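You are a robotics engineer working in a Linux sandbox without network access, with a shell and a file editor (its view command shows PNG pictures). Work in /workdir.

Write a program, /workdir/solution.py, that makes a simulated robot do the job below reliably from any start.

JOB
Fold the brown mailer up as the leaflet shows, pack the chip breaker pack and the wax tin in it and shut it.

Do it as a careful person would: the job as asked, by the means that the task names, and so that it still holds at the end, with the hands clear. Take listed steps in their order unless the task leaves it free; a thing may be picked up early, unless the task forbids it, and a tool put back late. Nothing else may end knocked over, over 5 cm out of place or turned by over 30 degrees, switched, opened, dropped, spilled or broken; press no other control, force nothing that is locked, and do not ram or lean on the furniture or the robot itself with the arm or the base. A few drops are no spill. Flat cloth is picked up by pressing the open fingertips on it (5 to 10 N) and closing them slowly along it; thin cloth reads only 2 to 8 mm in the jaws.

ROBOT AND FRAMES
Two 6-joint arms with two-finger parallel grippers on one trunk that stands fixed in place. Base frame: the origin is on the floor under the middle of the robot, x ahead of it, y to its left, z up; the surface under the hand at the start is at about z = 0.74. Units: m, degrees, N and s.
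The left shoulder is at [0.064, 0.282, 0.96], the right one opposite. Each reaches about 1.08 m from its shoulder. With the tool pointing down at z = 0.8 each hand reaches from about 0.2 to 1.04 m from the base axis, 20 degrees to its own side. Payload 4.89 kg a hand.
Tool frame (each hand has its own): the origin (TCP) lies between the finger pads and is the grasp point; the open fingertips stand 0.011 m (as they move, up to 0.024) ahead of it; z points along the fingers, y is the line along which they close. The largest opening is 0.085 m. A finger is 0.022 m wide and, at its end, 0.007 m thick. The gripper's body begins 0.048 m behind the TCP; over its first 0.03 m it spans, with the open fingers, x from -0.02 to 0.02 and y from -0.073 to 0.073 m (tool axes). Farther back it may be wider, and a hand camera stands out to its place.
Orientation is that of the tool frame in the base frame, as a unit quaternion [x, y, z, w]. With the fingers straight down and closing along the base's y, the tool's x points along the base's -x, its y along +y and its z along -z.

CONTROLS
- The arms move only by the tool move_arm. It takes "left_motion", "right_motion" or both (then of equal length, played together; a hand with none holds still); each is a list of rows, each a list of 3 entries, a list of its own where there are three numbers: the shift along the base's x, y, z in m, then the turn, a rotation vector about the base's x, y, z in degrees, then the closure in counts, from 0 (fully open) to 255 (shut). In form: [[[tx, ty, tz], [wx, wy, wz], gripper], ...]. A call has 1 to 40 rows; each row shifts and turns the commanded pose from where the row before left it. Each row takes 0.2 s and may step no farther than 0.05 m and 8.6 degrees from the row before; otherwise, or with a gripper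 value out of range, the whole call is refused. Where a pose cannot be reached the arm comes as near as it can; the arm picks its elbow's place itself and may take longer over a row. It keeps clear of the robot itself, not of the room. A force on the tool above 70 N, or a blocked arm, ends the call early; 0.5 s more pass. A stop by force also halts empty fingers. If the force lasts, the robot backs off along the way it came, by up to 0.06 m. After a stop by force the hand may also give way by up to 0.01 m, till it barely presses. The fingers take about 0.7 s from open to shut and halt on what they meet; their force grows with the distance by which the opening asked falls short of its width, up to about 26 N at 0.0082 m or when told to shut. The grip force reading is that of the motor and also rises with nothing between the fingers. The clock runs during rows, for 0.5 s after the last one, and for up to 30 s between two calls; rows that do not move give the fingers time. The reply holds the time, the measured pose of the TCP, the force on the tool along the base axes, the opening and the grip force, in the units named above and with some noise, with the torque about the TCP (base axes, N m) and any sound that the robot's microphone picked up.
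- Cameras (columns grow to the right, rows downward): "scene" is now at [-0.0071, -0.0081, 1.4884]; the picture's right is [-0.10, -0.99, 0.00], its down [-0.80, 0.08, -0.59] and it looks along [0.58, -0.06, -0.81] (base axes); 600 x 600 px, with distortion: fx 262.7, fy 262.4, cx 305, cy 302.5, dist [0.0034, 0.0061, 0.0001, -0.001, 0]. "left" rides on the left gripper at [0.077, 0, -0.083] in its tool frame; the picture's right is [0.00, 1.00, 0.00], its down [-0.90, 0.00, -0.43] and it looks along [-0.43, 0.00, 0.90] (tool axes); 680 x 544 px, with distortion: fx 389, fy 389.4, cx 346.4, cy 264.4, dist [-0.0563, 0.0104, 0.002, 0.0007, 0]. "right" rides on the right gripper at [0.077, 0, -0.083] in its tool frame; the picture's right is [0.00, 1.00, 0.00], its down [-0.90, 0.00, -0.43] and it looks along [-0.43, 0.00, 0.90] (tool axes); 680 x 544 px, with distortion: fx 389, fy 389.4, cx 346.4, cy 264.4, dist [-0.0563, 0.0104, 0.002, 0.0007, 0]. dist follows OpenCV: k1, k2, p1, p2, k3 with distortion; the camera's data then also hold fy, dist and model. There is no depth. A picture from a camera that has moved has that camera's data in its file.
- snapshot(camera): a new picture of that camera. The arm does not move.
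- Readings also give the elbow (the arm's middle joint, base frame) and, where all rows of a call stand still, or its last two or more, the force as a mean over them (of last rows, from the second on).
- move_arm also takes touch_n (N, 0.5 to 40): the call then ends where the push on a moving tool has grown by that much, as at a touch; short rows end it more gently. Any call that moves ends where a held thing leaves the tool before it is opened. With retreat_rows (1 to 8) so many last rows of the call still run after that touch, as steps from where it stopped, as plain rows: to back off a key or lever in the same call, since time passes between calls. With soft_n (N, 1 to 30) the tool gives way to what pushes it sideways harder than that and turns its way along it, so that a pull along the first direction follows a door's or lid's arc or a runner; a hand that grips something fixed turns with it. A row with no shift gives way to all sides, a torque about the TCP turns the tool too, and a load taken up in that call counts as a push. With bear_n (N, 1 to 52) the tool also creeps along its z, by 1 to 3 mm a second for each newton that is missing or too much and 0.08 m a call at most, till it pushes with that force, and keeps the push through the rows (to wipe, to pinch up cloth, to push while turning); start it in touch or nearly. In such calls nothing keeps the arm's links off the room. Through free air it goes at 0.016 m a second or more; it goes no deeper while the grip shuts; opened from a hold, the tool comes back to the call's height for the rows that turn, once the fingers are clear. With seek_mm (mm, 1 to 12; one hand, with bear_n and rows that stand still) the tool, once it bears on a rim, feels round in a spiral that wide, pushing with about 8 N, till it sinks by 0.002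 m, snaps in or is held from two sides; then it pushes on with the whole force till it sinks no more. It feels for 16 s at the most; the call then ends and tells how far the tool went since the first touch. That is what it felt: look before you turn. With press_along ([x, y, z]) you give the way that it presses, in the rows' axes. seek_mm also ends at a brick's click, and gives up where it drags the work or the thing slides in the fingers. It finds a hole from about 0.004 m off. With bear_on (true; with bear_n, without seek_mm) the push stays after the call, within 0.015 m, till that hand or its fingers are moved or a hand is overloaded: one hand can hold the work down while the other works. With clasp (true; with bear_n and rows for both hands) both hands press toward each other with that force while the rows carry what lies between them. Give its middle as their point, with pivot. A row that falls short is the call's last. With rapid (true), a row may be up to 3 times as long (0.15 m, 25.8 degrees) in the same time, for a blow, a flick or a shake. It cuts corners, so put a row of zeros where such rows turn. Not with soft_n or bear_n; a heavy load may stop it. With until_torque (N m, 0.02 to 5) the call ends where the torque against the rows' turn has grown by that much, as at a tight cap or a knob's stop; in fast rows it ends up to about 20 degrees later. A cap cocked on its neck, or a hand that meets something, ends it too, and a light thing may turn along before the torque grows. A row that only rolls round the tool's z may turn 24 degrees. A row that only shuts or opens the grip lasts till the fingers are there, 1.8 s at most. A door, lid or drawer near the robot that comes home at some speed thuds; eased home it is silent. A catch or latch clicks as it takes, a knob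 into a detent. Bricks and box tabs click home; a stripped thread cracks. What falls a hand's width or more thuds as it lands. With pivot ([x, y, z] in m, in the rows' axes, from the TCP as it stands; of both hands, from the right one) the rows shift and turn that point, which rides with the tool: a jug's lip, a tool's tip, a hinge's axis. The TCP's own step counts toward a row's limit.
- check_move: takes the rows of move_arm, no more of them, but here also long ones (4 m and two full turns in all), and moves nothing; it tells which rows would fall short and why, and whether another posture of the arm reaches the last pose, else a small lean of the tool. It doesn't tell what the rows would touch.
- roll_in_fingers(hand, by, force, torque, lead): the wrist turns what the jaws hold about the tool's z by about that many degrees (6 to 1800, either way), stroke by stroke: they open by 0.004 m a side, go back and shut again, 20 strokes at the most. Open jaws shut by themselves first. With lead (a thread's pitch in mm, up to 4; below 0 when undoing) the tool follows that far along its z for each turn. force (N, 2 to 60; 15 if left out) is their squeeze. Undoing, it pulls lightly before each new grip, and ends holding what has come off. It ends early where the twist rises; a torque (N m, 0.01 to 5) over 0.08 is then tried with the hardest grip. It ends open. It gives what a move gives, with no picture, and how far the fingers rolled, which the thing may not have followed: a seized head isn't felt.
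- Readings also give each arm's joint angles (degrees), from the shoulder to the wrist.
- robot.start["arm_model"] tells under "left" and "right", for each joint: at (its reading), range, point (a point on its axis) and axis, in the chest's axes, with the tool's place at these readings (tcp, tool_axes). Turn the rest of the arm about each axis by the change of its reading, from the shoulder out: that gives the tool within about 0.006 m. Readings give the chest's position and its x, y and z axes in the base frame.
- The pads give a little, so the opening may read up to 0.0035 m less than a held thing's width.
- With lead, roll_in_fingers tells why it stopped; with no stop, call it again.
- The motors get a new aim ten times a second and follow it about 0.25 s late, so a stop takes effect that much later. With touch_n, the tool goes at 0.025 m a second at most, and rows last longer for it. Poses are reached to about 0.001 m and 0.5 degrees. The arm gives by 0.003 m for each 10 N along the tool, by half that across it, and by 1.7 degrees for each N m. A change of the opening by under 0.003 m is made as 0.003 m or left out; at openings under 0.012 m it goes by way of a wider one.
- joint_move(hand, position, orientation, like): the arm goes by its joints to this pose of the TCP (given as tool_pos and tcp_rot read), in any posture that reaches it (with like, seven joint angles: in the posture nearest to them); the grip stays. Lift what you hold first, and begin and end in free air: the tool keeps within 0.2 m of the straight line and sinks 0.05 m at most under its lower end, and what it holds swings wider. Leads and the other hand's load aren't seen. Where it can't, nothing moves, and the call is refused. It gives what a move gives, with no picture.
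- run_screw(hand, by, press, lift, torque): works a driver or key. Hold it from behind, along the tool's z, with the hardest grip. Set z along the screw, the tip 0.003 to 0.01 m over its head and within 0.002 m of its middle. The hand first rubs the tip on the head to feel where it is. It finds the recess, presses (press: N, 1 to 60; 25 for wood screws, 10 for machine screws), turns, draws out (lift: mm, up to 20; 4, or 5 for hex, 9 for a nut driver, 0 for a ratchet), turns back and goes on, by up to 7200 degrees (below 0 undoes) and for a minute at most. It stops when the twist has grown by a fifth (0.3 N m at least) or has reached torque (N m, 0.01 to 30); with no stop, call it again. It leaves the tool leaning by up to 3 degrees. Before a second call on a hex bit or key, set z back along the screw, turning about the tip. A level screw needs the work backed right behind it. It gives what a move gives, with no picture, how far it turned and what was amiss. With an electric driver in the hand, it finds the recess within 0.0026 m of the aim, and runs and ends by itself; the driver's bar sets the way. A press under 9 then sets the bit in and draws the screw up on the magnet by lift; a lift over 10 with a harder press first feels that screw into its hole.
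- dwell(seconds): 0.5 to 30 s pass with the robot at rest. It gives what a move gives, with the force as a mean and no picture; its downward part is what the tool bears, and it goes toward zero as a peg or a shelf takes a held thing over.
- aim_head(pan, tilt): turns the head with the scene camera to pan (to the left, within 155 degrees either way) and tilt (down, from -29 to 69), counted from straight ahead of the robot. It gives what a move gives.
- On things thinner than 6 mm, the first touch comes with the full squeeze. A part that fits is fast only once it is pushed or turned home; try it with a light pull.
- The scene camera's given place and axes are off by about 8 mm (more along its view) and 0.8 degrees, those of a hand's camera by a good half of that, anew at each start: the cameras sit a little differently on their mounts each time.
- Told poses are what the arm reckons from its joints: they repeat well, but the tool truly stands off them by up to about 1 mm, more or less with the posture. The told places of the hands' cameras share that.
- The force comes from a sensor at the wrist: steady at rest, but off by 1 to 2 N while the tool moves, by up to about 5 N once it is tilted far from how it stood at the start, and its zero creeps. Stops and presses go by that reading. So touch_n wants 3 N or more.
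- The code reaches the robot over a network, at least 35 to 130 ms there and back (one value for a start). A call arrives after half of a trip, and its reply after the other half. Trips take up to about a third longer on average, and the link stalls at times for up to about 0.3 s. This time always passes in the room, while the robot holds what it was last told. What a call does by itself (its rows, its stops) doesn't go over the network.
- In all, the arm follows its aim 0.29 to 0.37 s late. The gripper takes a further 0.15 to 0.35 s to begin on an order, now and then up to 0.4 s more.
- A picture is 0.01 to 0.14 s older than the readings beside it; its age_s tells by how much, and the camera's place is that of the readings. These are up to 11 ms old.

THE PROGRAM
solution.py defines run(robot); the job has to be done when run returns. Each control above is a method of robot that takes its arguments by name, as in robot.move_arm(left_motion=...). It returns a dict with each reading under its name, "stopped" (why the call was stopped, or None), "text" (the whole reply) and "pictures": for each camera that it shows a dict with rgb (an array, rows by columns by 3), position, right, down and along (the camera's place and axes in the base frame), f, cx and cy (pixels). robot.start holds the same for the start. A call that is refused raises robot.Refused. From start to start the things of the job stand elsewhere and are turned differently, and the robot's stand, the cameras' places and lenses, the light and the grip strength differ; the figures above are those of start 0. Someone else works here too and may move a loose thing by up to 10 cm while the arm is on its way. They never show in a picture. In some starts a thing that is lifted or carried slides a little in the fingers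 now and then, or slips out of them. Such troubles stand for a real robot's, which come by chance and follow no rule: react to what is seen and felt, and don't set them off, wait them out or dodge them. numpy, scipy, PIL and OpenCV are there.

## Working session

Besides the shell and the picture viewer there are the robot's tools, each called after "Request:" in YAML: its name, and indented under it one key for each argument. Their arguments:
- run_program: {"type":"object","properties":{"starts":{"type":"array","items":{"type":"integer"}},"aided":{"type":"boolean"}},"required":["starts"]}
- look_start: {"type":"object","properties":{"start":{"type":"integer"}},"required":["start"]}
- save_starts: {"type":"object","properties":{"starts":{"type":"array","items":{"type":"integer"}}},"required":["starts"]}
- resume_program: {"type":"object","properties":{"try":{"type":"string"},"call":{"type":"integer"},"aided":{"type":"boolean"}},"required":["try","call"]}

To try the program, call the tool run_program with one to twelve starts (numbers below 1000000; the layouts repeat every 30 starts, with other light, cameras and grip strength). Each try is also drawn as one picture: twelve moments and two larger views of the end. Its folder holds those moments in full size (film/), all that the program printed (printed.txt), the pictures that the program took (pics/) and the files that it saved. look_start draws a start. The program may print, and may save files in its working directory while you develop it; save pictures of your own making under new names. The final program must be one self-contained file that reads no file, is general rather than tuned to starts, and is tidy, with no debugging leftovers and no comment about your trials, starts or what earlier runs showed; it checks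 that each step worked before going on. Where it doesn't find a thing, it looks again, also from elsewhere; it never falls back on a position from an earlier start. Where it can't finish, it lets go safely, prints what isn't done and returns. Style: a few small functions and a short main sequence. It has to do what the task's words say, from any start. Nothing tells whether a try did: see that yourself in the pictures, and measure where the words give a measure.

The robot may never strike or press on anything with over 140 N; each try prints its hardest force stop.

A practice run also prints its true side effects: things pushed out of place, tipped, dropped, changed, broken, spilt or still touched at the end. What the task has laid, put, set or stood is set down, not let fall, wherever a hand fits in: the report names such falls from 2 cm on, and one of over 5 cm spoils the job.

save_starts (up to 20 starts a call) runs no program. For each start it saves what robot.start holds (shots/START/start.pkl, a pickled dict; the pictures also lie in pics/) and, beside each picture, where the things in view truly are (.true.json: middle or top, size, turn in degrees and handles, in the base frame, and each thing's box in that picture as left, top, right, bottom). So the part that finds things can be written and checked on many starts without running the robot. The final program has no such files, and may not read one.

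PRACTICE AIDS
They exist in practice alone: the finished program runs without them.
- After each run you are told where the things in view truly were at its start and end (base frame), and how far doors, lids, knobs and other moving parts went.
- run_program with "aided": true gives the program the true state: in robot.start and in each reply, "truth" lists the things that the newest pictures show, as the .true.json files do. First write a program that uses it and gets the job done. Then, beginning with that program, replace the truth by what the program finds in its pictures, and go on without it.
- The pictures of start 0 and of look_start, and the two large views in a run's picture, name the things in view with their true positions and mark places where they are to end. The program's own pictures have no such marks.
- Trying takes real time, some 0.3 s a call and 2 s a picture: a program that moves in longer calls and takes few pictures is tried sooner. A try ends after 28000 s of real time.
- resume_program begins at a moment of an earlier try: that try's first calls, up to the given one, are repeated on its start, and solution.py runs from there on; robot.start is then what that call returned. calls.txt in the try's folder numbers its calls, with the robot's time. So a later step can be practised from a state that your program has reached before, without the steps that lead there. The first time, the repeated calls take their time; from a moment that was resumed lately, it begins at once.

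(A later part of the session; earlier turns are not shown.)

```bash
cd /workdir && cat src/a_geo.py src/c_mot.py src/d_bench.py
```

```text
"""Fold a die-cut mailer, pack the chip breaker pack and the wax tin, and shut it.

Lengths are in mm, angles in degrees. Moves are laid out in the mailer's frame: its origin is on the
table under the middle of the floor panel, u points to the right, v towards the lid and z up.
A side is RIGHT (+1) or LEFT (-1); it names both a hand and a half of the mailer.
"""
import itertools
import re
from collections import namedtuple

import cv2
import numpy as np
from scipy.spatial.transform import Rotation

RIGHT, LEFT = 1, -1
NAME = {RIGHT: "right", LEFT: "left"}
TABLE = 740.0
UP = np.array([0.0, 0.0, 1.0])
PLACE = {"x": 20, "y": 20, "yaw": 5}  # How far off a thing may be that has only been found roughly.


class Trouble(Exception):
    """A step went wrong and may be tried again."""


class Lost(Trouble):
    """The mailer is not seen where it was."""


class GiveUp(Exception):
    """The job cannot be finished."""


# ---------------------------------------------------------------- poses of the tool

def vec(*parts):
    return np.array(parts, float)


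def sin(angle):
    return np.sin(np.radians(angle))


def cos(angle):
    return np.cos(np.radians(angle))


def turn(axis, angle):
    return Rotation.from_rotvec(np.multiply(axis, angle, dtype=float), degrees=True)


class Pose(namedtuple("Pose", "point rot width")):
    """Place of the TCP, orientation of the tool and opening of the fingers."""

    def shift(self, *by):
        return self._replace(point=self.point + np.ravel(by))

    def turned(self, axis, angle):
        return Pose(turn(axis, angle).apply(self.point), turn(axis, angle) * self.rot, self.width)

    def opened(self, width):
        return self._replace(width=width)


def tool(camera=-90, out=0, back=0, side=RIGHT):
    """Fingers down with the camera at this bearing from outward, then leant outward and to the back."""
    if side == LEFT:
        camera, out = 180 - camera, -out
    return turn((-back, out, 0), 1) * turn(UP, camera - 180) * Rotation.from_quat([0, 1, 0, 0])


def finger_length(width):
    """How far the fingertips stand ahead of the TCP."""
    return np.sqrt(57.5 ** 2 - (width / 2 - 5.7) ** 2) - 33.2


def tip(point, rot, width=0):
    """The middle between the fingertips at this point."""
    return Pose(vec(*point) - rot.apply([0, 0, finger_length(width)]), rot, width)


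def against(point, normal, rot):
    """The shut fingertips touching the plane with this point and normal."""
    x, y, z = np.abs(rot.inv().apply(normal))
    return tip(vec(*point) + normal * (11 * x + max(6.5 * y, 12.5 * y - 6 * z)), rot)


def corner(point, rot):
    """The shut fingertips' edge that faces away from the camera at this point."""
    return tip(point + rot.apply([11, 0, 0]), rot)


def lookout(side):
    """Where a hand waits: above all flaps, with the mailer in view of its camera."""
    return tip((200 * side, 10, 280), tool(-90, 22, 3, side))



def beside(side, pose, height):
    """The pose moved out to where the way to the front of the box is clear of the raised lid."""
    return pose._replace(point=vec(250 * side, min(pose.point[1], 170), height))

# ---------------------------------------------------------------- moving the hands

class Hands:
    """Drives both hands along poses given in the frame of `box`, and keeps their readings."""

    def __init__(self, robot, box):
        self.robot, self.box, self.reply = robot, box, robot.start
        self.aim = {side: self.read(side) for side in NAME}
        self.tare = {side: np.zeros(3) for side in NAME}

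    def read(self, side):
        """The measured pose in the base frame."""
        name = NAME[side]
        return Pose(1000 * vec(*self.reply[name + "_tool_pos"]), Rotation.from_quat(self.reply[name + "_tcp_rot"]),
                    1000 * self.reply[name + "_opening"])

    def to_base(self, pose):
        origin, rot = self.box.frame()
        return Pose(origin + rot.apply(pose.point), rot * pose.rot, pose.width)

    def to_box(self, pose):
        origin, rot = self.box.frame()
        return Pose(rot.inv().apply(pose.point - origin), rot.inv() * pose.rot, pose.width)

    def aimed(self, side):
        return self.to_box(self.aim[side])

    def measured(self, side):
        return self.to_box(self.read(side))

    def force(self, side):
        return self.box.frame()[1].inv().apply(self.reply[NAME[side] + "_wrist_force"] - self.tare[side])

    def settle(self, side):
        """Take the present pose as the commanded one."""
        self.aim[side] = self.read(side).opened(self.aim[side].width)

    def zero(self, side):
        """In free air: take the present force reading as no force."""
        self.tare[side] = vec(*self.reply[NAME[side] + "_wrist_force"])
        self.settle(side)

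    def wait(self, seconds):
        self.reply = self.robot.dwell(seconds=seconds)

    def move(self, side, *poses, step=45, touch=None):
        return self.move_both({side: poses}, step, touch)

    def move_both(self, paths, step=45, touch=None):
        """Follow the paths in rows of at most `step`; True if a touch of `touch` newtons ended them."""
        rows = split(self.aim, {side: [self.to_base(pose) for pose in path] for side, path in paths.items()}, step)
        idle = [side for side in NAME if side not in paths]
        harmless = ["held thing"] + [f"({NAME[side]} hand)" for side in idle]
        for _ in range(len(rows) // 40 + 8):
            bearing = {side: [self.aim[side]] for side in idle if self.force(side)[2] > 3}
            done, stop = self.send(rows[:40], touch)
            if stop and bearing:  # A stop also slackens the hand that holds the work down.
                self.send(split(self.aim, bearing, 4)[:40])
            if stop and not any(words in stop for words in harmless):
                if touch and "as was asked" in stop:
                    return True
                raise Trouble(stop)
            rows = rows[done:] or (rows[-1:] if stop else [])
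            if not rows:
                return False
            rows = split(self.aim, {side: [row[side] for row in rows] for side in paths}, 45.1)
        raise Trouble("the arm does not get there")

    def send(self, rows, touch=None):
        """Gives how many of the rows were played, and why the call was stopped, if it was."""
        order = {"touch_n": touch} if touch else {}
        for side in rows[0]:
            poses = [self.aim[side]] + [row[side] for row in rows]
            order[NAME[side] + "_motion"] = [
                [((b.point - a.point) / 1000).tolist(), (b.rot * a.rot.inv()).as_rotvec(degrees=True).tolist(),
                 int(round(np.clip(255 - 3 * b.width, 0, 255)))] for a, b in zip(poses, poses[1:])]
        self.reply = self.robot.move_arm(**order)
        stop, text = self.reply["stopped"], self.reply["text"]
        last = re.search(r"row (\d+)", stop or " ".join(re.findall(r"out of reach.*", text)))
        done = int(last.group(1)) if last else len(rows)
        self.aim.update(rows[done - 1])
        for side, name in NAME.items():
            if stop or f"{name} hand out of reach" in text:
                self.settle(side)
        return done, stop

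    def push(self, side, normal, force, first, stiffness=3.0, slack=1.0, most=20):
        """Go against `normal`, by `first` and then by feel, till the tool bears with `force`; True if it does."""
        axis = self.aimed(side).rot.apply(UP)
        way = -(normal + axis * (axis @ normal))
        way /= -way @ normal
        by = gone = first
        while gone <= most:
            self.move(side, self.aimed(side).shift(way * by), step=4)
            missing = force - self.force(side) @ normal
            if missing < slack:
                return True
            by = np.clip(missing / stiffness, 0.5, max(2.5, force / 6))
            gone += by
        return False


def split(aim, paths, step):
    """Rows of poses from `aim` through the paths, each within the limits of one row."""
    rows, last = [], {side: aim[side] for side in paths}
    for k in range(max(map(len, paths.values()))):
        goal = {side: path[min(k, len(path) - 1)] for side, path in paths.items()}
        shifts = {side: goal[side].point - last[side].point for side in paths}
        turns = {side: (goal[side].rot * last[side].rot.inv()).as_rotvec(degrees=True) for side in paths}
        count = int(max(max(np.linalg.norm(shifts[side]) / step, np.linalg.norm(turns[side]) / 8.4)
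                        for side in paths) - 1e-6) + 1
        rows += [{side: Pose(last[side].point + part * shifts[side], turn(turns[side], part) * last[side].rot,
                             goal[side].width) for side in paths} for part in np.arange(1, count + 1) / count]
        last = goal
    return rows


# ---------------------------------------------------------------- hands and cameras together

class Bench(Hands):
    """The hands, the cameras, and what these have shown of the three things."""

    def __init__(self, robot):
        self.mailer = Thing("mailer", mailer_panels(), 3, brown)
        self.breakers = Item("chip breaker pack", oblong(67.5, 27.5), 16, navy, 8, oblong(62.5, 22.5), 1)
        self.tin = Item("wax tin", circle(26.4), 17, green_rimmed, 5, circle(22.5), -1)
        super().__init__(robot, self.mailer)
        self.mounts = {camera: np.zeros(6) for camera in ("scene", "left", "right")}
        chest, arms = vec(*robot.start["chest position"]), robot.start["arm_model"]
        self.shoulders = {side: 1000 * (chest + arms[name]["point"][0]) for side, name in NAME.items()}
        self.room = None
        self.exits = {side: [] for side in NAME}

    def angle(self, panel):
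        return self.mailer.state[panel]

    def view(self, camera):
        arms = [hull for side, name in NAME.items() for hull in
                arm_hulls(self.read(side), 1000 * vec(*self.reply[name + "_elbow"]), self.shoulders[side])]
        picture = self.robot.snapshot(camera=camera)["pictures"][camera]
        return View(picture, self.mounts[camera], arms).balance(self.mailer.point(0, 110, 0))

    def view_from(self, side, pose):
        self.move(side, pose, pose)
        return self.view(NAME[side])

    def outlooks(self):
        """Views of the table: by the head with the hands out of its way, then by the hands."""
        down = Rotation.from_quat([0, 1, 0, 0])
        self.move_both({side: [self.aimed(side).shift(0, 0, max(0, TABLE + 320 - self.aim[side].point[2])),
                               self.to_box(Pose(vec(500, -400 * side, TABLE + 340), down, 0))] for side in NAME})
        yield self.view("scene")
        self.reply = self.robot.aim_head(pan=0, tilt=55)
        yield self.view("scene")
        for side, x in itertools.product(NAME, (420, 640)):
            yield self.view_from(side, self.to_box(Pose(vec(x, -220 * side, TABLE + 350), down, 0)))
            if x > 500:
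                self.move(side, self.to_box(Pose(vec(500, -400 * side, TABLE + 340), down, 0)))

    def find(self, thing):
        """Search the table for the thing; gives the view that shows it."""
        for view in self.outlooks():
            if search(thing, view, thing.point(0, 0, 0), 550, range(-180, 180, 6)):
                fit(thing, [view.balance(self.mailer.point(0, 110, 0))], PLACE, reaches=(6, 4, 3))
                return view
        raise Trouble(f"the {thing.name} is not to be seen")

    def look(self, side, unsure=()):
        """Bring the mailer's model up to date with this hand's camera; the `unsure` panels may be at any angle."""
        mailer, view = self.mailer, self.view_from(side, lookout(side))
        for panel in unsure:
            scan(mailer, [view], {panel: range(0, 121, 8)})
        before = dict(mailer.state)
        play = {"x": 6, "y": 6, "yaw": 2, **{panel: 4 for panel in mailer.state if panel in mailer.panels}}
        if fit(mailer, [view], play) > 0.55:
            return view
        mailer.state.update(before)
        if search(mailer, view, mailer.point(0, 0, 0), 140, before["yaw"] + np.arange(-45, 46, 3)):
            if fit(mailer, [view], play) > 0.5:
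                return view
        mailer.state.update(before)
        raise Lost("the mailer does not look as it should")

    def withdraw(self, side):
        """Let go of any card, leave the work by the way noted in `exits`, and go to the lookout."""
        here = self.measured(side)
        if self.aim[side].width == 0 and 4 < here.width < 40:
            self.move(side, here.opened(here.width + 26))
        here = here.opened(self.aim[side].width)
        way = [here.shift(offset) for offset in self.exits[side]] or [here]
        self.exits[side] = []
        way.append(way[-1].shift(0, 0, max(0, 150 - way[-1].point[2])))
        if way[-1].point[1] > 170:
            way.append(beside(side, way[-1], max(220, way[-1].point[2])))
        self.move(side, *way, lookout(side))
```

```bash
cd /workdir && cat src/b_vis.py
```

```text
# ---------------------------------------------------------------- the things, as hinged convex prisms

def both_halves(outline):
    return outline + [(-u, v) for u, v in reversed(outline)]


def mailer_panels():
    """For each panel of the flat blank: its parent, a point on its crease, the crease's axis, its outlines."""
    panels = {
        "floor": (None, (0, 0), (0, 0), [both_halves([(98.3, -54), (98.3, 54)])]),
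        "front wall": ("floor", (0, -54), (-1, 0), [both_halves([(95, -54), (95, -112.5)])]),
        "back wall": ("floor", (0, 54), (1, 0), [both_halves([(95, 54), (95, 113)])]),
        "lid": ("back wall", (0, 113), (1, 0), [both_halves([(87, 113), (87, 217.6)])]),
        "tuck": ("lid", (0, 217.6), (1, 0), [both_halves([(82, 217.6), (82, 255), (77, 265), (67, 270)])]),
    }
    ear = [(95, 56), (142, 56), (145, 59), (145, 95), (120, 109), (95, 110.5)]
    wing = [(87, 115), (100, 118), (112, 126), (125, 141), (136.5, 158), (136.5, 193), (87, 211)]
    inner = [(164.1, -51), (220.5, -48), (220.5, 48), (164.1, 51)]
    tab = [(218, 18), (223, 18), (223, 38), (218, 38)]
    for side, name in NAME.items():
        for part, parent, crease, outlines in (
                ("front ear", "front wall", 95, [[(u, -v) for u, v in ear]]),
                ("back ear", "back wall", 95, [ear]),
                ("wing", "lid", 87, [wing]),
                ("outer wall", "floor", 98.3, [[(98.3, -54), (157.4, -55), (157.4, 55), (98.3, 54)]]),
                ("wall top", name + " outer wall", 157.4, [[(157.4, -51), (164.1, -51), (164.1, 51), (157.4, 51)]]),
                ("inner wall", name + " wall top", 164.1, [inner, tab, [(u, -v) for u, v in tab]])):
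            panels[f"{name} {part}"] = (parent, (crease * side, 0), (0, -side),
                                        [[(u * side, v) for u, v in outline] for outline in outlines])
    return panels


class Thing:
    """A model of a thing. `state` holds its place (x, y, z, yaw) and the angle of each crease."""

    def __init__(self, name, panels, height, colour):
        self.name, self.height, self.colour = name, height, colour
        self.state = {"x": 500.0, "y": 0.0, "z": TABLE, "yaw": -90.0}
        self.panels, self.prisms = {}, []
        for panel, (parent, point, axis, outlines) in panels.items():
            flat = vec(*[(u, v, z) for outline in outlines for z in (0, height) for u, v in outline])
            self.panels[panel] = (parent, vec(*point, height / 2), np.radians(vec(*axis, 0)), flat)
            for outline in outlines:
                first = self.prisms[-1][-1] + 1 if self.prisms else 0
                self.prisms.append(np.arange(first, first + 2 * len(outline)))
            if parent:
                self.state[panel] = 0.0

    def frame(self):
        return vec(self.state["x"], self.state["y"], self.state["z"]), turn(UP, self.state["yaw"])

    def point(self, *local):
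        origin, rot = self.frame()
        return origin + rot.apply(local)

    def corners(self, **changes):
        """All corners in the base frame, with these changes to the state."""
        state = {**self.state, **changes}
        placed = {None: (cv2.Rodrigues(UP * np.radians(state["yaw"]))[0], vec(state["x"], state["y"], state["z"]))}
        points = []
        for panel, (parent, point, axis, flat) in self.panels.items():
            rot, shift = placed[parent]
            folded = rot @ cv2.Rodrigues(axis * state.get(panel, 0))[0]
            placed[panel] = folded, shift + (rot - folded) @ point
            points.append(flat @ folded.T + placed[panel][1])
        return np.vstack(points)


class Item(Thing):
    """A solid thing that is gripped across its `width`, with the fingertips at `grip_height`.

    `label` is the outline of the pale print on its top, and `pen` the width of that line (-1 if it is filled).
    """

    def __init__(self, name, outline, height, colour, grip_height, label, pen):
        super().__init__(name, {"body": (None, (0, 0), (0, 0), [outline])}, height, colour)
        self.width, self.grip_height = np.ptp(outline, axis=0).min(), grip_height
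        self.undisturbed = False
        half = np.int32(np.max(outline, axis=0))
        fine = np.zeros(8 * half[::-1] + 4, np.float32)
        cv2.drawContours(fine, [np.int32(4 * (label + half) + 2)], 0, 1, 4 * pen)
        self.label = contrast(cv2.resize(fine, None, fx=0.25, fy=0.25, interpolation=cv2.INTER_AREA))


def contrast(image):
    return cv2.GaussianBlur(image, (0, 0), 0.8) - cv2.GaussianBlur(image, (0, 0), 2.5)


def oblong(u, v):
    return both_halves([(u, -v), (u, v)])


def circle(radius):
    return [(radius * cos(a), radius * sin(a)) for a in range(0, 360, 15)]


def ramp(value, low, high):
    return np.clip((value - low) / (high - low), 0, 1)


def warmth(rgb):
    return (rgb[..., 0] - rgb[..., 2]) / (rgb[..., 0] + rgb[..., 2] + 0.15)


def brown(rgb):
    return ramp(warmth(rgb), 0.04, 0.17)


def solid(share):
    """Fill in the print and the glare within each blob of a colour, unless it takes up most of the picture."""
    blobs = cv2.findContours(np.uint8(share > 0.5), cv2.RETR_EXTERNAL, cv2.CHAIN_APPROX_SIMPLE)[0]
    hulls = [blob[:, 0] for blob in blobs if np.ptp(blob[:, 0, 0]) < 0.6 * share.shape[1]]
    return np.maximum(share, cv2.erode(paint(share.shape, hulls), np.ones((3, 3))))


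def navy(rgb):
    plain = cv2.morphologyEx(rgb, cv2.MORPH_OPEN, np.ones((5, 5)))
    return solid(ramp(-warmth(plain), 0.08, 0.18) * ramp(-plain[..., 2], -2.2, -1.8) * ramp(plain[..., 2], 0.3, 0.45))


def green_rimmed(rgb):
    """A green rim and the pale label next to it."""
    rim = ramp((rgb[..., 1] - np.maximum(rgb[..., 0], rgb[..., 2])) / (rgb[..., 1] + 0.3), 0.025, 0.08)
    label = ramp(rgb[..., 1], 1.2, 1.5) * ramp(-warmth(rgb), -0.18, -0.13) * cv2.dilate(rim, np.ones((31, 31)))
    return solid(np.maximum(rim, label))


# ---------------------------------------------------------------- pictures

class View:
    """A picture, undistorted, with a mask of what the arms leave open."""

    def __init__(self, picture, mount, arms):
        self.mount = mount
        self.place = 1000 * vec(*picture["position"])
        self.axes = vec(picture["right"], picture["down"], picture["along"])
        self.focal, self.centre = vec(picture["f"], picture["fy"]), vec(picture["cx"], picture["cy"])
        lens = vec((self.focal[0], 0, self.centre[0]), (0, self.focal[1], self.centre[1]), (0, 0, 1))
        self.raw = cv2.GaussianBlur(cv2.undistort(np.float32(picture["rgb"]), lens, vec(*picture["dist"])), (0, 0), 0.8)
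        self.size = self.raw.shape[:2]
        in_front = [hull for hull in arms if ((hull - self.place) @ self.axes[2]).min() > 3]
        self.open = np.uint8((self.raw.sum(2) > 0) & (paint(self.size, map(self.project, in_front)) == 0))
        self.open = cv2.erode(self.open, np.ones((5, 5)), borderValue=0)
        self.rgb, self.maps = self.raw, {}

    def balance(self, spot):
        """Scale the colours so that the grey of the table round this spot is about (1, 1, 1)."""
        around = self.from_above(self.raw * self.open[..., None], spot[:2] - 200, (81, 81), 5, TABLE).reshape(-1, 3)
        grey = around[(around.min(1) > 15) & (np.abs(warmth(around)) < 0.12)]
        if len(grey) < 100:
            grey = self.raw[self.open > 0]
        self.rgb, self.maps = self.raw / np.float32(np.median(grey, axis=0)), {}
        return self

    def share(self, thing):
        """For each pixel, how much it has the colour of the thing (0 to 1)."""
        if thing.name not in self.maps:
            self.maps[thing.name] = np.float32(thing.colour(self.rgb))
        return self.maps[thing.name]

    def project(self, points, nudge=0):
        """Pixels of points in the base frame. The mount's error is a shift and a turn in the camera's axes."""
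        mount = self.mount + nudge
        seen = (points - self.place) @ self.axes.T @ cv2.Rodrigues(np.radians(mount[3:]))[0] + mount[:3]
        return seen[..., :2] / np.maximum(seen[..., 2:], 3) * self.focal + self.centre

    def from_above(self, image, low, shape, cell, height):
        """The image on a level grid: columns run along x and rows along y, from the corner `low`."""
        rows, columns = np.indices(shape)
        points = np.dstack([low[0] + cell * columns, low[1] + cell * rows, np.full(shape, height)])
        return sample(image, self.project(points))


def sample(image, pixels):
    return cv2.remap(image, np.float32(pixels), None, cv2.INTER_LINEAR)


def paint(size, point_sets):
    """A mask of the convex hulls of these sets of pixels."""
    mask = np.zeros(size, np.uint8)
    for points in point_sets:
        cv2.fillConvexPoly(mask, cv2.convexHull(np.int32(np.clip(points, -8000, 8000) * 8)), 1, shift=3)
    return mask


def arm_hulls(pose, elbow, shoulder):
    """Convex hulls round the fingers, linkage, body and camera of a hand, and round its arm."""
    end, half = finger_length(pose.width), pose.width / 2
    parts = (((-14, 14, half - 3, half + 16, end + 2), (-14, 14, half - 3, half + 17, end - 45)),
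             ((-20, 20, half - 3, half + 28, end - 36), (-20, 20, 0, 76, -46), (-20, 20, 0, 76, -80)),
             ((-58, 42, 0, 76, -75), (-62, 62, 0, 62, -330)),
             ((38, 102, 0, 20, -80), (38, 102, 0, 20, -128)))
    hand = [pose.point + pose.rot.apply([(x, y * sign, cut[4]) for cut in part for x in cut[:2] for y in cut[2:4]])
            for part in parts for sign in NAME]
    cube = vec(*itertools.product((-1, 1), repeat=3))
    return hand + [shoulder + cube * (110, 170, 90), elbow + cube * 90,
                   pose.point + pose.rot.apply((0, 0, -290) + cube * (150, 150, 90))]


# ---------------------------------------------------------------- finding things in pictures

def search(thing, view, centre, reach, yaws):
    """Put the thing where its outline matches its colour best, within `reach` of `centre`; False if nowhere."""
    cell, level, centre = 4.0, thing.state["z"] + thing.height, centre[:2]
    outlines = []
    for yaw in yaws:
        rays = thing.corners(x=centre[0], y=centre[1], yaw=yaw) - view.place
        outlines.append((view.place[:2] + rays[:, :2] * (level - view.place[2]) / rays[:, 2:] - centre) / cell)
    half = int(np.abs(outlines).max()) + 6
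    edge = half + int(reach / cell)
    share, seen = (view.from_above(image, centre - edge * cell, (2 * edge + 1,) * 2, cell, level)
                   for image in (view.share(thing), view.open))
    if isinstance(thing, Item):  # A blob that is far too large is something else.
        _, blobs, sizes, _ = cv2.connectedComponentsWithStats(np.uint8(share > 0.5))
        seen[(blobs > 0) & (sizes[blobs, cv2.CC_STAT_AREA] * cell ** 2 > 4 * thing.label.size)] = 0
    found = []
    for yaw, outline in zip(yaws, outlines):
        inside = np.float32(paint((2 * half + 1,) * 2, [outline[prism] + half for prism in thing.prisms]))
        rim = cv2.dilate(inside, np.ones((9, 9))) - inside
        match = (cv2.matchTemplate(share * seen, inside / inside.sum(), cv2.TM_CCORR)
                 - cv2.matchTemplate(share, rim / rim.sum(), cv2.TM_CCORR))
        _, best, _, where = cv2.minMaxLoc(match)
        found.append((best, yaw, *(centre + (vec(*where) + half - edge) * cell)))
    best, yaw, x, y = max(found)
    if best > 0.4:
        thing.state.update(x=x, y=y, yaw=yaw)
    return best > 0.4


def match_label(item, view, reach):
    """Put the item where its label fits best, within `reach` and a small turn of its place; False if nowhere."""
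    half = np.array(item.label.shape) // 2
    v, u = np.mgrid[-half[0] - reach:half[0] + reach + 1, -half[1] - reach:half[1] + reach + 1]
    grey, found = view.rgb.mean(2), []
    for yaw in item.state["yaw"] + np.linspace(-12, 12, 17):
        top = item.point(0, 0, item.height) + np.dstack([u, v]) @ turn(UP, yaw).as_matrix().T[:2]
        marks = np.tanh(15 * contrast(np.log(sample(grey, view.project(top)) + 0.2)))
        _, best, _, (column, row) = cv2.minMaxLoc(cv2.matchTemplate(marks, item.label, cv2.TM_CCORR))
        found.append((best / np.abs(item.label).sum(), yaw, *top[row + half[0], column + half[1], :2]))
    best, yaw, x, y = max(found)
    if best > 0.35:
        item.state.update(x=x, y=y, yaw=yaw)
    return best > 0.35


def overlap(thing, views, **changes):
    """How well the thing's outline covers its colour and nothing else, in pixels."""
    corners, total = thing.corners(**changes), 0
    for view in views:
        pixels = view.project(corners)
        mask = paint(view.size, [pixels[prism] for prism in thing.prisms]) & view.open
        total += (2 * cv2.mean(view.share(thing), mask)[0] - 1) * cv2.countNonZero(mask)
    return total


def scan(thing, views, ranges):
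    """Try all combinations of these crease angles, and keep the best if it beats the present ones clearly."""
    tries = [dict(zip(ranges, angles)) for angles in itertools.product(*ranges.values())]
    scores = [overlap(thing, views, **changes) for changes in tries]
    if max(scores) > overlap(thing, views) + 100:
        thing.state.update(tries[int(np.argmax(scores))])


def outline_points(thing, view, pixels):
    """Points on the visible outline: weights of the corners that give them, and their outward normals."""
    weights, normals, unit = [], [], np.eye(len(pixels))
    for prism in thing.prisms:
        hull = prism[cv2.convexHull(np.float32(pixels[prism]), returnPoints=False)[:, 0]]
        for a, b in zip(hull, np.roll(hull, -1)):
            along = pixels[b] - pixels[a]
            length = np.hypot(*along)
            if 1 < length < 2000:
                count = int(length / 6) + 1
                part = (np.arange(count)[:, None] + 0.5) / count
                weights.append(unit[a] * (1 - part) + unit[b] * part)
                normals += [vec(along[1], -along[0]) / length] * count
    if not weights:
        return [], []
    weights, normals = np.vstack(weights), np.array(normals)
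    outside = (weights @ pixels)[:, None] + normals[:, None] * vec(2, 5)[:, None]
    free = np.float32(view.open & ~paint(view.size, [pixels[prism] for prism in thing.prisms]))
    seen = sample(free, outside).min(1) > 0.5
    return weights[seen], normals[seen]


def edge_offsets(thing, view, points, normals, reach):
    """How far along its normal from each point the thing's colour ends; NaN where no such edge is near."""
    offsets = np.arange(-reach - 4, reach + 5)
    lines = points[:, None] + normals[:, None] * offsets[:, None]
    drop = cv2.filter2D(sample(view.share(thing), lines), -1, vec((1, 2, 2, 0, -2, -2, -1)) / 5)
    drop *= cv2.erode(sample(view.open, lines), np.ones((1, 7)))
    best = (drop - 0.3 * np.abs(offsets) / reach)[:, 4:-4].argmax(1) + 4
    before, top, after = (drop[np.arange(len(best)), best + k] for k in (-1, 0, 1))
    exact = offsets[best] + np.clip((after - before) / (2 * np.maximum(2 * top - before - after, 1e-3)), -1, 1)
    return np.where(top > 0.4, exact, np.nan)


def fit(thing, views, play, mounts=(), reaches=(24, 16, 10, 6, 4, 3, 3)):
    """Fit the outline to the pictures; gives the share of it that then lies on an edge.

    `play` tells how far each entry of the state is likely to be off. `mounts` lists (mount, play) of the
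    cameras whose mounting errors are to be fitted, too.
    """
    spread = np.concatenate([list(play.values())] + [spread for _, spread in mounts])
    moved, agreeing = np.zeros(len(spread)), 0
    for reach in reaches:
        corners = thing.corners()
        varied = [thing.corners(**{key: thing.state[key] + 0.1}) for key in play]
        slopes, errors = [], []
        for view in views:
            pixels = view.project(corners)
            weights, normals = outline_points(thing, view, pixels)
            if not len(weights):
                continue
            changed = [view.project(points) for points in varied]
            changed += [view.project(corners, 0.1 * nudge * (mount is view.mount))
                        for mount, _ in mounts for nudge in np.eye(6)]
            slopes.append(np.array([(weights @ (other - pixels) * normals).sum(1) for other in changed]).T / 0.1)
            errors.append(edge_offsets(thing, view, weights @ pixels, normals, reach))
        if not errors:
            return 0
        slopes, errors = np.vstack(slopes), np.concatenate(errors)
        agreeing = np.mean(np.abs(errors) < 2)
        slopes, errors = slopes[~np.isnan(errors)], errors[~np.isnan(errors)]
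        change = np.zeros(len(spread))
        for _ in range(4):
            trust = 1 / (1 + ((errors - slopes @ change) / (reach / 4)) ** 2) / (reach / 2) ** 2
            change = np.linalg.solve(slopes.T * trust @ slopes + np.diag(spread ** -2.0),
                                     slopes.T * trust @ errors - moved / spread ** 2)
        moved += change
        for key, by in zip(play, change):
            thing.state[key] += by
        for (mount, _), by in zip(mounts, change[len(play):].reshape(-1, 6)):
            mount += by
    return agreeing



# ---------------------------------------------------------------- where to work

class Needs(namedtuple("Needs", "spots wrists handle")):
    """What a stage of the folding asks of the mailer's place.

    spots: points (u, v), each with the room wanted round it and what it costs to lack that room.
    wrists: for each hand, the points over which its wrist comes nearest to the shoulder or farthest from it.
    handle: where (u, v) and with what lean the right hand presses to slide the mailer; the left one mirrors it.
    """


def spots(half, room, cost):
    return [(u, v, room, cost) for u, v in both_halves(half)]


FRONT_EDGE = [(30, -130), (60, -112), (120, -109), (145, -95), (221, -48), (240, 0)]
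BACK_EDGE = [(221, 48), (185, 50), (145, 65), (145, 95), (115, 125), (136, 158), (136, 193), (105, 205), (82, 235)]
TUCK_EDGE = [(77, 265), (25, 270)]
FLAP_EDGE = [(95, -54), (160, -54), (190, -50), (221, -48), (221, 0), (221, 48), (190, 50), (160, 54), (128, 54)]
FOR_END_WALLS = Needs(
    spots=spots(FRONT_EDGE, 12, 1.5) + spots(BACK_EDGE, 18, 8) + spots(TUCK_EDGE, 36, 14) + [(112, 225, 60, 3)],
    wrists={LEFT: [(-287, 16), (-117, 260)], RIGHT: [(138, 35), (2, -96), (117, 260)]},
    handle=(118, 82, 3))
FOR_SIDE_WALLS = Needs(
    spots=spots(FLAP_EDGE, 15, 6) + spots([(245, 0), (136, 70), (90, 130), (0, 140)], 50, 3),
    wrists={side: [(321 * side, 27), (181 * side, -62)] for side in NAME},
    handle=(146, -4, 8))


def survey(mailer, view):
    """From a view of the flat blank: a function that gives the width of bare table round points (x, y)."""
    cell, low = 4.0, mailer.point(0, 0, 0)[:2] - 560
    top = view.from_above(view.rgb, low, (281, 281), cell, TABLE)
    shade = np.log(cv2.GaussianBlur(top, (0, 0), 0.8) + 0.1)
    slope = np.hypot(cv2.Sobel(shade, -1, 1, 0), cv2.Sobel(shade, -1, 0, 1)).max(2) / 8
    corners = (mailer.corners()[:, :2] - low) / cell
    blank = cv2.dilate(paint(slope.shape, [corners[prism] for prism in mailer.prisms]), np.ones((7, 7)))
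    _, areas = cv2.connectedComponents(np.uint8(slope < 0.03) & ~blank, connectivity=4)
    near = vec(*(mailer.point(u, v, 0) for u, v in both_halves([(170, 80), (165, 130), (160, 190), (115, 240)])))
    columns, rows = np.int32((near[:, :2] - low) / cell).T
    table = np.isin(areas, [area for area in areas[rows, columns] if area and (areas == area).sum() > 400])
    free = cv2.morphologyEx(np.uint8(table) | blank, cv2.MORPH_CLOSE, np.ones((3, 3)))
    room = cv2.distanceTransform(free, cv2.DIST_L2, 5) * cell
    return lambda points: sample(room, (points - low) / cell)


def best_move(mailer, room, shoulders, needs, effort):
    """The shift (x, y) and turn that meet the needs best; nought unless they gain more than `effort`."""
    moves = vec(*itertools.product(range(-120, 121, 10), range(-120, 121, 10), range(-45, 46, 3)))
    x, y, yaw = (mailer.state[key] for key in PLACE)

    def placed(points, part):
        plane = (points[:, 0] + 1j * points[:, 1]) * np.exp(1j * np.radians(yaw + part * moves[:, 2:]))
        return np.dstack([plane.real, plane.imag]) + ((x, y) + part * moves[:, :2])[:, None]

    def lack(points, part, wanted):
        return (1 - ramp(room(placed(points, part)) / wanted, 0, 1)) ** 2

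    points = vec(*needs.spots)
    rim = points[(points[:, 1] > 0) & (points[:, 2] < 40)]
    shoved = np.maximum.accumulate([lack(rim, part, 6) for part in np.linspace(0.15, 1, 6)])
    cost = lack(points, 1, points[:, 2]) @ points[:, 3] + 6 * shoved.sum((0, 2))
    for side, wrists in needs.wrists.items():
        reach = np.linalg.norm(placed(vec(*wrists), 1) - shoulders[side][:2], axis=2)
        cost += (np.maximum(0, 370 - reach.min(1)) / 22) ** 3 + (np.maximum(0, reach.max(1) - 865) / 14) ** 2
    cost += (np.maximum(0, x + moves[:, 0] - 560) / 80) ** 2 + (((yaw + moves[:, 2] + 270) % 360 - 180) / 22) ** 2
    cost += ((moves / (150, 150, 90)) ** 2).sum(1) + effort * moves.any(1)
    return moves[cost.argmin()]
```

```bash
cd /workdir && sed -n 1,330p src/e_steps.py
```

```text
# ---------------------------------------------------------------- getting ready

def slide(bench, needs, effort):
    """Slide the mailer, with a hand on each side of it, to where it is best worked on; False if it lies well."""
    mailer, (u, v, lean) = bench.mailer, needs.handle
    x, y, spin = best_move(mailer, bench.room, bench.shoulders, needs, effort)
    if not (x or y or spin):
        return False
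    presses = {side: tip((u * side, v, 3), tool(-90, lean, 0, side)) for side in NAME}
    bench.move_both({side: [pose.shift(50 * side, 0, 280), pose.shift(0, 0, 40)] for side, pose in presses.items()})
    for side, pose in presses.items():
        press(bench, side, pose, 10)
    shift = mailer.frame()[1].inv().apply([x, y, 0])
    parts = np.linspace(0, 1, int(max(np.linalg.norm(shift) / 8, abs(spin) / 2)) + 2)
    bench.move_both({side: [bench.aimed(side).turned(UP, spin * part).shift(shift * part) for part in parts]
                     for side in NAME})
    for key, by in zip(PLACE, (x, y, spin)):
        mailer.state[key] += by
    bench.move_both({side: [bench.aimed(side).shift(0, 0, 14), bench.aimed(side).shift(35 * side, 0, 150)]
                     for side in NAME})
    return True


def make_room(bench):
    for effort in (1.5, 3, 6):
        bench.room = survey(bench.mailer, bench.find(bench.mailer))
        if not slide(bench, FOR_END_WALLS, effort):
            return
    bench.find(bench.mailer)


def make_room_at_sides(bench):
    """With the lid up, the mailer can go farther back, where the arms can work on its sides."""
    for effort in (1, 4):
        bench.look(RIGHT)
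        if not slide(bench, FOR_SIDE_WALLS, effort):
            return
    bench.look(RIGHT)


def calibrate(bench):
    """Find how each hand's camera sits on its mount, from three views of the flat blank."""
    mailer, views = bench.mailer, {side: [] for side in NAME}
    for place in (lambda side: tip((190 * side, 20, 226), tool(0, 20, 0, side)),
                  lambda side: tip((170 * side, 60, 160), tool(-140, 10, 10, side)), lookout):
        bench.move_both({side: [place(side)] * 2 for side in NAME})
        for side, name in NAME.items():
            views[side].append(bench.view(name))
    for side, name in NAME.items():
        bench.mounts[name][:] = 0
        fit(mailer, views[side], PLACE, reaches=(40, 30, 20))
        mount = (bench.mounts[name], vec(4, 4, 5, 0.4, 0.4, 0.4))
        if fit(mailer, views[side], PLACE, [mount], (30, 24, 20, 16, 12, 12, 8, 8, 6, 4, 3, 3)) < 0.6:
            raise Lost("the views of the blank do not agree")


# ---------------------------------------------------------------- holding and prying

def press(bench, side, pose, force):
    """Come down gently on what should lie at `pose`, and bear on it."""
    if bench.move(side, pose.shift(0, 0, 7), touch=10):
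        raise Trouble("something is in the way of the fingers")
    bench.zero(side)
    if not bench.push(side, UP, force, 7 + force / 4, slack=force / 7, most=16 + force / 3):
        raise Trouble("there is nothing under the fingers")


def hold(bench, side, pose, *way):
    """Hold the mailer down, coming by way of these offsets, and let the other hand see how it lies."""
    bench.move(side, *(pose.shift(offset) for offset in way))
    bench.exits[side] = [(0, 0, 10), *reversed(way)]
    press(bench, side, pose, 28)
    bench.look(-side)
    if np.linalg.norm(bench.measured(side).point - pose.point) > 15:
        raise Trouble("the mailer is not where it was")


def hold_floor(bench, side):
    hold(bench, side, against((14 * side, -8, 3), UP, tool(0, 22, 0, side)), (40 * side, 0, 120), (5 * side, 0, 60))


def verify(bench, side, least, expected):
    """Take the hand away, and see that panels stand at their `least` angle; `expected` is where they should rest."""
    bench.withdraw(side)
    bench.mailer.state.update(expected)
    bench.look(side, least)
    for panel, angle in least.items():
        if bench.angle(panel) < angle:
            raise Trouble(f"the {panel} stands at only {bench.angle(panel):.0f} degrees")


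def pry(bench, side, edge, outward, rot, radius, force, angle):
    """Push against an edge of the flat blank and lift it by friction, about the crease `radius` away."""
    outward = vec(*outward, 0)
    above = tip(vec(*edge, 7) - 6 * outward, rot)
    bench.move(side, above.shift(0, 0, 70), above.shift(0, 0, 20), above)
    bench.zero(side)
    if not bench.push(side, UP, 4, 5.5, most=10):
        raise Trouble("the fingers did not feel the blank")
    level = bench.aimed(side).shift(0, 0, bench.force(side)[2] / 2.7)
    outside = level.shift(25 * outward)
    bench.move(side, level.shift(0, 0, 4), outside.shift(0, 0, 4), outside.shift(0, 0, -2.5), step=12)
    if not bench.push(side, outward, force, 8 + force / 4, stiffness=2.5, slack=0.7):
        raise Trouble("the fingers found no edge")
    seated, radius = bench.aimed(side), radius - force / 4

    def arc(a):
        return seated.shift((radius - min(a / 48, 0.5)) * (outward * cos(a) + UP * sin(a)) - radius * outward)

    bench.move(side, *map(arc, np.linspace(0, angle, 16)[1:]))
    held = bench.force(side) @ (outward * cos(angle) + UP * sin(angle)) > 1.5
    bench.wait(3)
    clear = seated.shift(12 * outward)
    bench.move(side, arc(0.8 * angle).shift(3 * outward), arc(0.55 * angle).shift(12 * outward),
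               clear.shift(0, 0, angle * radius / 240), clear.shift(0, 0, 3), step=8)
    if not held:
        raise Trouble("the edge slipped off the fingers")


# ---------------------------------------------------------------- front wall, back wall and ears

def break_back_crease(bench):
    """Bend the blank once along the back wall's crease, so that the lid stands off the table."""
    hold(bench, LEFT, against((25, 88, 3), UP, tool(-90, -30, 10)), (0, 0, 60))
    pry(bench, RIGHT, (32, -112.5), (0, -1), tool(), 166.5, 9, 40)
    bench.mailer.state["back wall"] = 20


def raise_front_wall(bench):
    def edge(a):
        return tip((32, -63 - 58.5 * cos(a) - 1.5 * sin(a), max(2, 58.5 * sin(a) - 10)), tool())

    def face(a):
        normal = vec(0, -sin(a), -cos(a))
        point = vec(32, -53.5 - 48 * cos(a), 1.5 + 48 * sin(a)) + 1.5 * normal
        return against(point, normal, tool(-90, np.interp(a, (90, 137), (0, 15))))

    hold(bench, LEFT, against((15, 25, 3), UP, tool(-90, -30, 15)), (0, 0, 60))
    if bench.angle("front wall") < 15:
        pry(bench, RIGHT, (32, -112.5), (0, -1), tool(), 58.5, 13, 42)
    else:
        bench.move(RIGHT, edge(0).shift(0, -12, 80), edge(0).shift(0, -12, 2))
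    bench.move(RIGHT, *map(edge, range(10, 91, 4)), *map(face, range(97, 139, 4)))
    bench.wait(8)
    bench.move(RIGHT, face(120), face(100), tip((32, -95, 50), tool()), tip((60, -95, 110), tool()), step=10)
    verify(bench, RIGHT, {"front wall": 65}, {"front wall": 80})


def raise_back_wall(bench):
    """Hook the fingers under the raised corner of the right wing and lift."""
    def hook(a):
        rot = (turn((0, 1, 0), np.interp(a, (25, 60), (0, 30)))
               * turn((-0.94, 0.34, 0), np.interp(a, (30, 70), (12, 0))) * tool(-110))
        return tip(vec(102, 54 + 152 * cos(a), 1 + 152 * sin(a)) + rot.apply([-11, 0, min(20, 152 * sin(a) - 4)]), rot)

    hold(bench, LEFT, against((35, 0, 3), UP, tool(-90, -35, -10)), (0, 0, 110))
    bench.move(RIGHT, hook(6).shift(15, 8, 95), hook(6).shift(4, 12, 60), hook(6).shift(4, 12, 0))
    bench.move(RIGHT, *map(hook, range(6, 94, 3)))
    bench.wait(3)
    bench.move(RIGHT, hook(93).shift(5, 50, -10), hook(93).shift(20, 90, -5), hook(93).shift(50, 110, 60), step=10)
    verify(bench, RIGHT, {"back wall": 35}, {"back wall": 50})


def set_back_wall(bench):
    """Bend the back wall far over, by the lid, so that it stays up."""
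    def behind(a):
        lid, reach = a + np.interp(a, (47, 90), (0, 11)), np.interp(a, (70, 100), (157, 142))
        point = vec(20, 54 + 59 * cos(a) + reach * cos(lid),
                    1.5 + 59 * sin(a) + reach * sin(lid) - np.interp(a, (70, 100), (14, 0)))
        normal = vec(0, sin(max(90, a + 14)), -cos(max(90, a + 14)))
        return against(point + 1.5 * normal, normal, tool(-90, 10))

    hold(bench, LEFT, against((-150, -15, 3), UP, tool(-90, -42)), (0, 0, 130), (0, 0, 30))
    bench.move(RIGHT, behind(36).shift(140, -20, 120), behind(36).shift(60, 0, 60), behind(36).shift(0, 5, 40))
    bench.move(RIGHT, *map(behind, range(36, 138, 3)))
    bench.wait(8)
    bench.move(RIGHT, *map(behind, range(130, 65, -10)), behind(70).shift(0, 0, 50))
    verify(bench, RIGHT, {"back wall": 68}, {"back wall": 80})


def fold_ears(bench, side):
    """Fold the back ear, then the front ear of this side far in; they spring back to upright."""
    def ear(end, a):
        up, inward = vec(0, end * cos(75), sin(75)), vec(0, -end * sin(75), cos(75))
        along, normal = vec(side * cos(a), 0, 0) + inward * sin(a), vec(side * sin(a), 0, 0) - inward * cos(a)
        reach, rot = 38, tool(-90, 15, -5, side)
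        if end > 0:
            reach = np.interp(a, (0, 40, 80), (43, 45, 38))
            rot = tool(np.interp(a, (20, 100), (-15, -90)), np.interp(a, (35, 110), (36, 15)),
                       np.interp(a, (0, 60), (0, -12)), side)
        return against(vec(95 * side, 54 * end, 1.5) + 26 * up + reach * along + 1.5 * normal, normal, rot)

    back, front = NAME[side] + " back ear", NAME[side] + " front ear"
    hold_floor(bench, -side)
    for end, panel, way_in, way_out in ((1, back, [(30, 0, 60), (25, 0, 0)], [(15, -10, 0), (15, -30, 55)]),
                                        (-1, front, [(0, -18, 55), (0, -12, 0)], [(15, 0, 0), (15, 0, 70)])):
        if bench.angle(panel) < 70:
            bench.move(side, *(ear(end, -15).shift(u * side, v, z) for u, v, z in way_in), ear(end, -15))
            bench.move(side, *(ear(end, a) for a in range(-8, 161, 8)))
            bench.wait(8)
            bench.move(side, *(ear(end, a) for a in range(150, 70, -15)),
                       *(ear(end, 75).shift(u * side, v, z) for u, v, z in way_out))
    verify(bench, side, {back: 70, front: 70}, {back: 92, front: 92})


# ---------------------------------------------------------------- side walls

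def flap(side):
    return [f"{NAME[side]} {part}" for part in ("outer wall", "wall top", "inner wall")]


def on_flap(side, outer, top, inner, reach):
    """The point on the outside of the inner wall, `reach` from its crease, for these three crease angles."""
    def along(a):
        return vec(side * cos(a), 0, sin(a))

    end = outer + top + inner
    return (vec(98.3 * side, 0, 1.5) + 59.1 * along(outer) + 6.7 * along(outer + top)
            + reach * along(end) + 1.5 * along(end - 90))


def raise_side(bench, side):
    """Lift the side flap, so that it stays half up."""
    def under(outer, top, inner):
        lean = np.interp(outer, (40, 90), (28, 15))
        rot = tool(0, lean, 0, side)
        if outer + top + inner > 90 - lean:
            return corner(on_flap(side, outer, top, inner, 41), rot)
        pose = corner(on_flap(side, outer, top, inner, 56.4) + rot.apply([0, 0, 15.4]), rot)
        return pose.shift(0, 0, max(0, 1 + 11 * sin(lean) + 24 * cos(lean) - pose.point[2]))

    outer, top, inner = flap(side)
    hold_floor(bench, -side)
    if bench.angle(outer) + bench.angle(top) + bench.angle(inner) < 15:
        pry(bench, side, (220.5 * side, 0), (side, 0), tool(0, 0, 0, side), 62, 9, 56)
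    else:
        bench.move(side, under(0, 0, 10).shift(10 * side, 0, 100))
    angles = [(0, 0, 18), (0, 0, 24), (1, 2, 28), (3, 4, 31), (6, 6, 34), (10, 7, 36)]
    angles += [(a, 8 + a / 30, 35 + a / 7) for a in range(14, 80, 4)]
    bench.move(side, under(0, 0, 10).shift(10 * side, 0, 4), under(0, 0, 10).shift(3 * side, 0, 0),
               *(under(*three) for three in angles))
    bench.wait(3)
    bench.move(side, *(under(a, 4, 30) for a in (75, 60, 45)), under(30, 4, 30).shift(30 * side, 0, 20), step=12)
    verify(bench, side, {outer: 25}, {outer: 42, top: 2, inner: 26})


def hold_ears(bench, side):
    """Bear on the tips of both ears of this side, which pulls the front and back walls upright."""
    def spread(wall):
        v, z = 54 + 48.8 * cos(wall) - 36 * sin(wall), 1.5 + 48.8 * sin(wall) + 36 * cos(wall)
        return tip((95 * side, 0, z), tool(0, 4, 0, side), 2 * v - 13)

    bench.look(side)
    bench.move(side, spread(70).shift(0, 0, 60), *[spread(70).shift(0, 0, 12)] * 3)
    bench.exits[side] = [(0, 0, 70)]
    bench.zero(side)
    bench.move(side, spread(70).shift(0, 0, -2), *(spread(a).shift(0, 0, -3) for a in (*range(72, 91, 2), 90)), step=4)
    if not bench.push(side, UP, 8.5, 1, slack=2, most=6):
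        raise Trouble("the ears give way")
    bench.mailer.state.update({"front wall": 87, "back wall": 88})
    bench.look(-side)


def crown(bench, side):
    """Stand the outer wall up, and flatten the narrow strip that is to be the wall's top."""
    def behind(outer, top):
        lean = np.interp(outer + top, (40, 90, 140), (28, 15, 0))
        return corner(on_flap(side, outer, top, 28, 9), tool(0, lean, 0, side))

    bench.move(side, *(behind(32, 0).shift(u * side, 0, z) for u, z in ((70, 90), (50, 10), (12, 0))))
    bench.move(side, *(behind(a, a / 20) for a in range(34, 91, 4)))
    bent = behind(90, 72)
    bench.move(side, *(behind(90, a) for a in (12, 20, 30, 40, 50, 62)), bent, bent.shift(0, 0, -14), step=2)
    if bench.measured(side).point[2] > tip((0, 0, 62.3), tool()).point[2]:
        # The strip has caught on the front wall, which leans back out as the other hand eases off.
        bench.move_both({side: [behind(90, 50)] * 3, -side: [bench.aimed(-side).shift(0, 0, 1.2)]}, step=2)
        bench.move(side, bent, bent.shift(0, 0, -14), step=2)
    bench.wait(6)
    bench.move(side, *(bent.shift(u * side, 0, z) for u, z in ((0, 0), (10, 12), (50, 40), (120, 55))), step=15)


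def roll_in(bench, side):
    """Scoop the flap up between the open fingers, and roll the inner wall over the ears."""
    def scoop(u, z, width, lean):
        middle = vec(u * side, 0, z) - width / 2 * vec(side * cos(lean), 0, -sin(lean))
        return tip(middle, tool(-90, lean, 0, side), width)

    def rolled(a):
        top = np.interp(a, (60, 145, 180), (34, 98, 80))
        u, _, z = on_flap(side, 90, top, a - top, 45)
        low = min(z, np.interp(a, (60, 112), (50, 42)))
        across, up = 100.3 - u * side, z - low
        return scoop(100.3, low, np.hypot(across, up), np.degrees(np.arctan2(up, across)))

    rise = [scoop(100.3 + 48 * cos(a), 1.5 + 48 * sin(a), 85, 55) for a in range(45, 91, 9)]
    bench.move(side, scoop(215, 130, 85, 40), scoop(200, 70, 85, 48), scoop(195, 36, 85, 50))
    bench.move(side, scoop(150, 35, 85, 55), *rise, *(scoop(100.3, 50, gap, 55) for gap in (76, 68, 60, 60)), step=10)
    bench.move(side, *map(rolled, range(60, 151, 10)), astride(side, 91, 22, -10, 33), astride(side, 92, 22, -10, 28),
               step=4)


def astride(side, u, z, lean=0, width=0):
    """One finger on either face of a side wall."""
    return tip((u * side, 0, z), tool(-90, lean, 0, side), width)


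def latch(bench, side):
    """Pinch the doubled wall and drag it down till its tabs click into the floor; gives how thick it then is."""
    bench.move(side, *[astride(side, 93, 22.5, -10)] * 4,
               *(astride(side, 95 + lean / 5, 22.5, lean) for lean in (-8, -7, -5, -4, -2, 0)))
    bench.push(side, UP, 61, 14, slack=3, most=25)
    slid = bench.measured(side)
    width = 36 if slid.width < 12 else 70
    bench.move(side, slid.opened(0))
    bench.move(side, slid.opened(width))
    bench.move(side, astride(side, 95, 77).opened(width))
    return slid.width


def lock_side(bench, side):
    """Fold this side's flap into a double wall that holds the ears and locks into the floor."""
    outer, top, inner = flap(side)
    if bench.angle(flap(-side)[0]) < 80:
        hold_ears(bench, -side)
    else:
        hold_floor(bench, -side)
    crown(bench, side)
    roll_in(bench, side)
    thickness = latch(bench, side)
```

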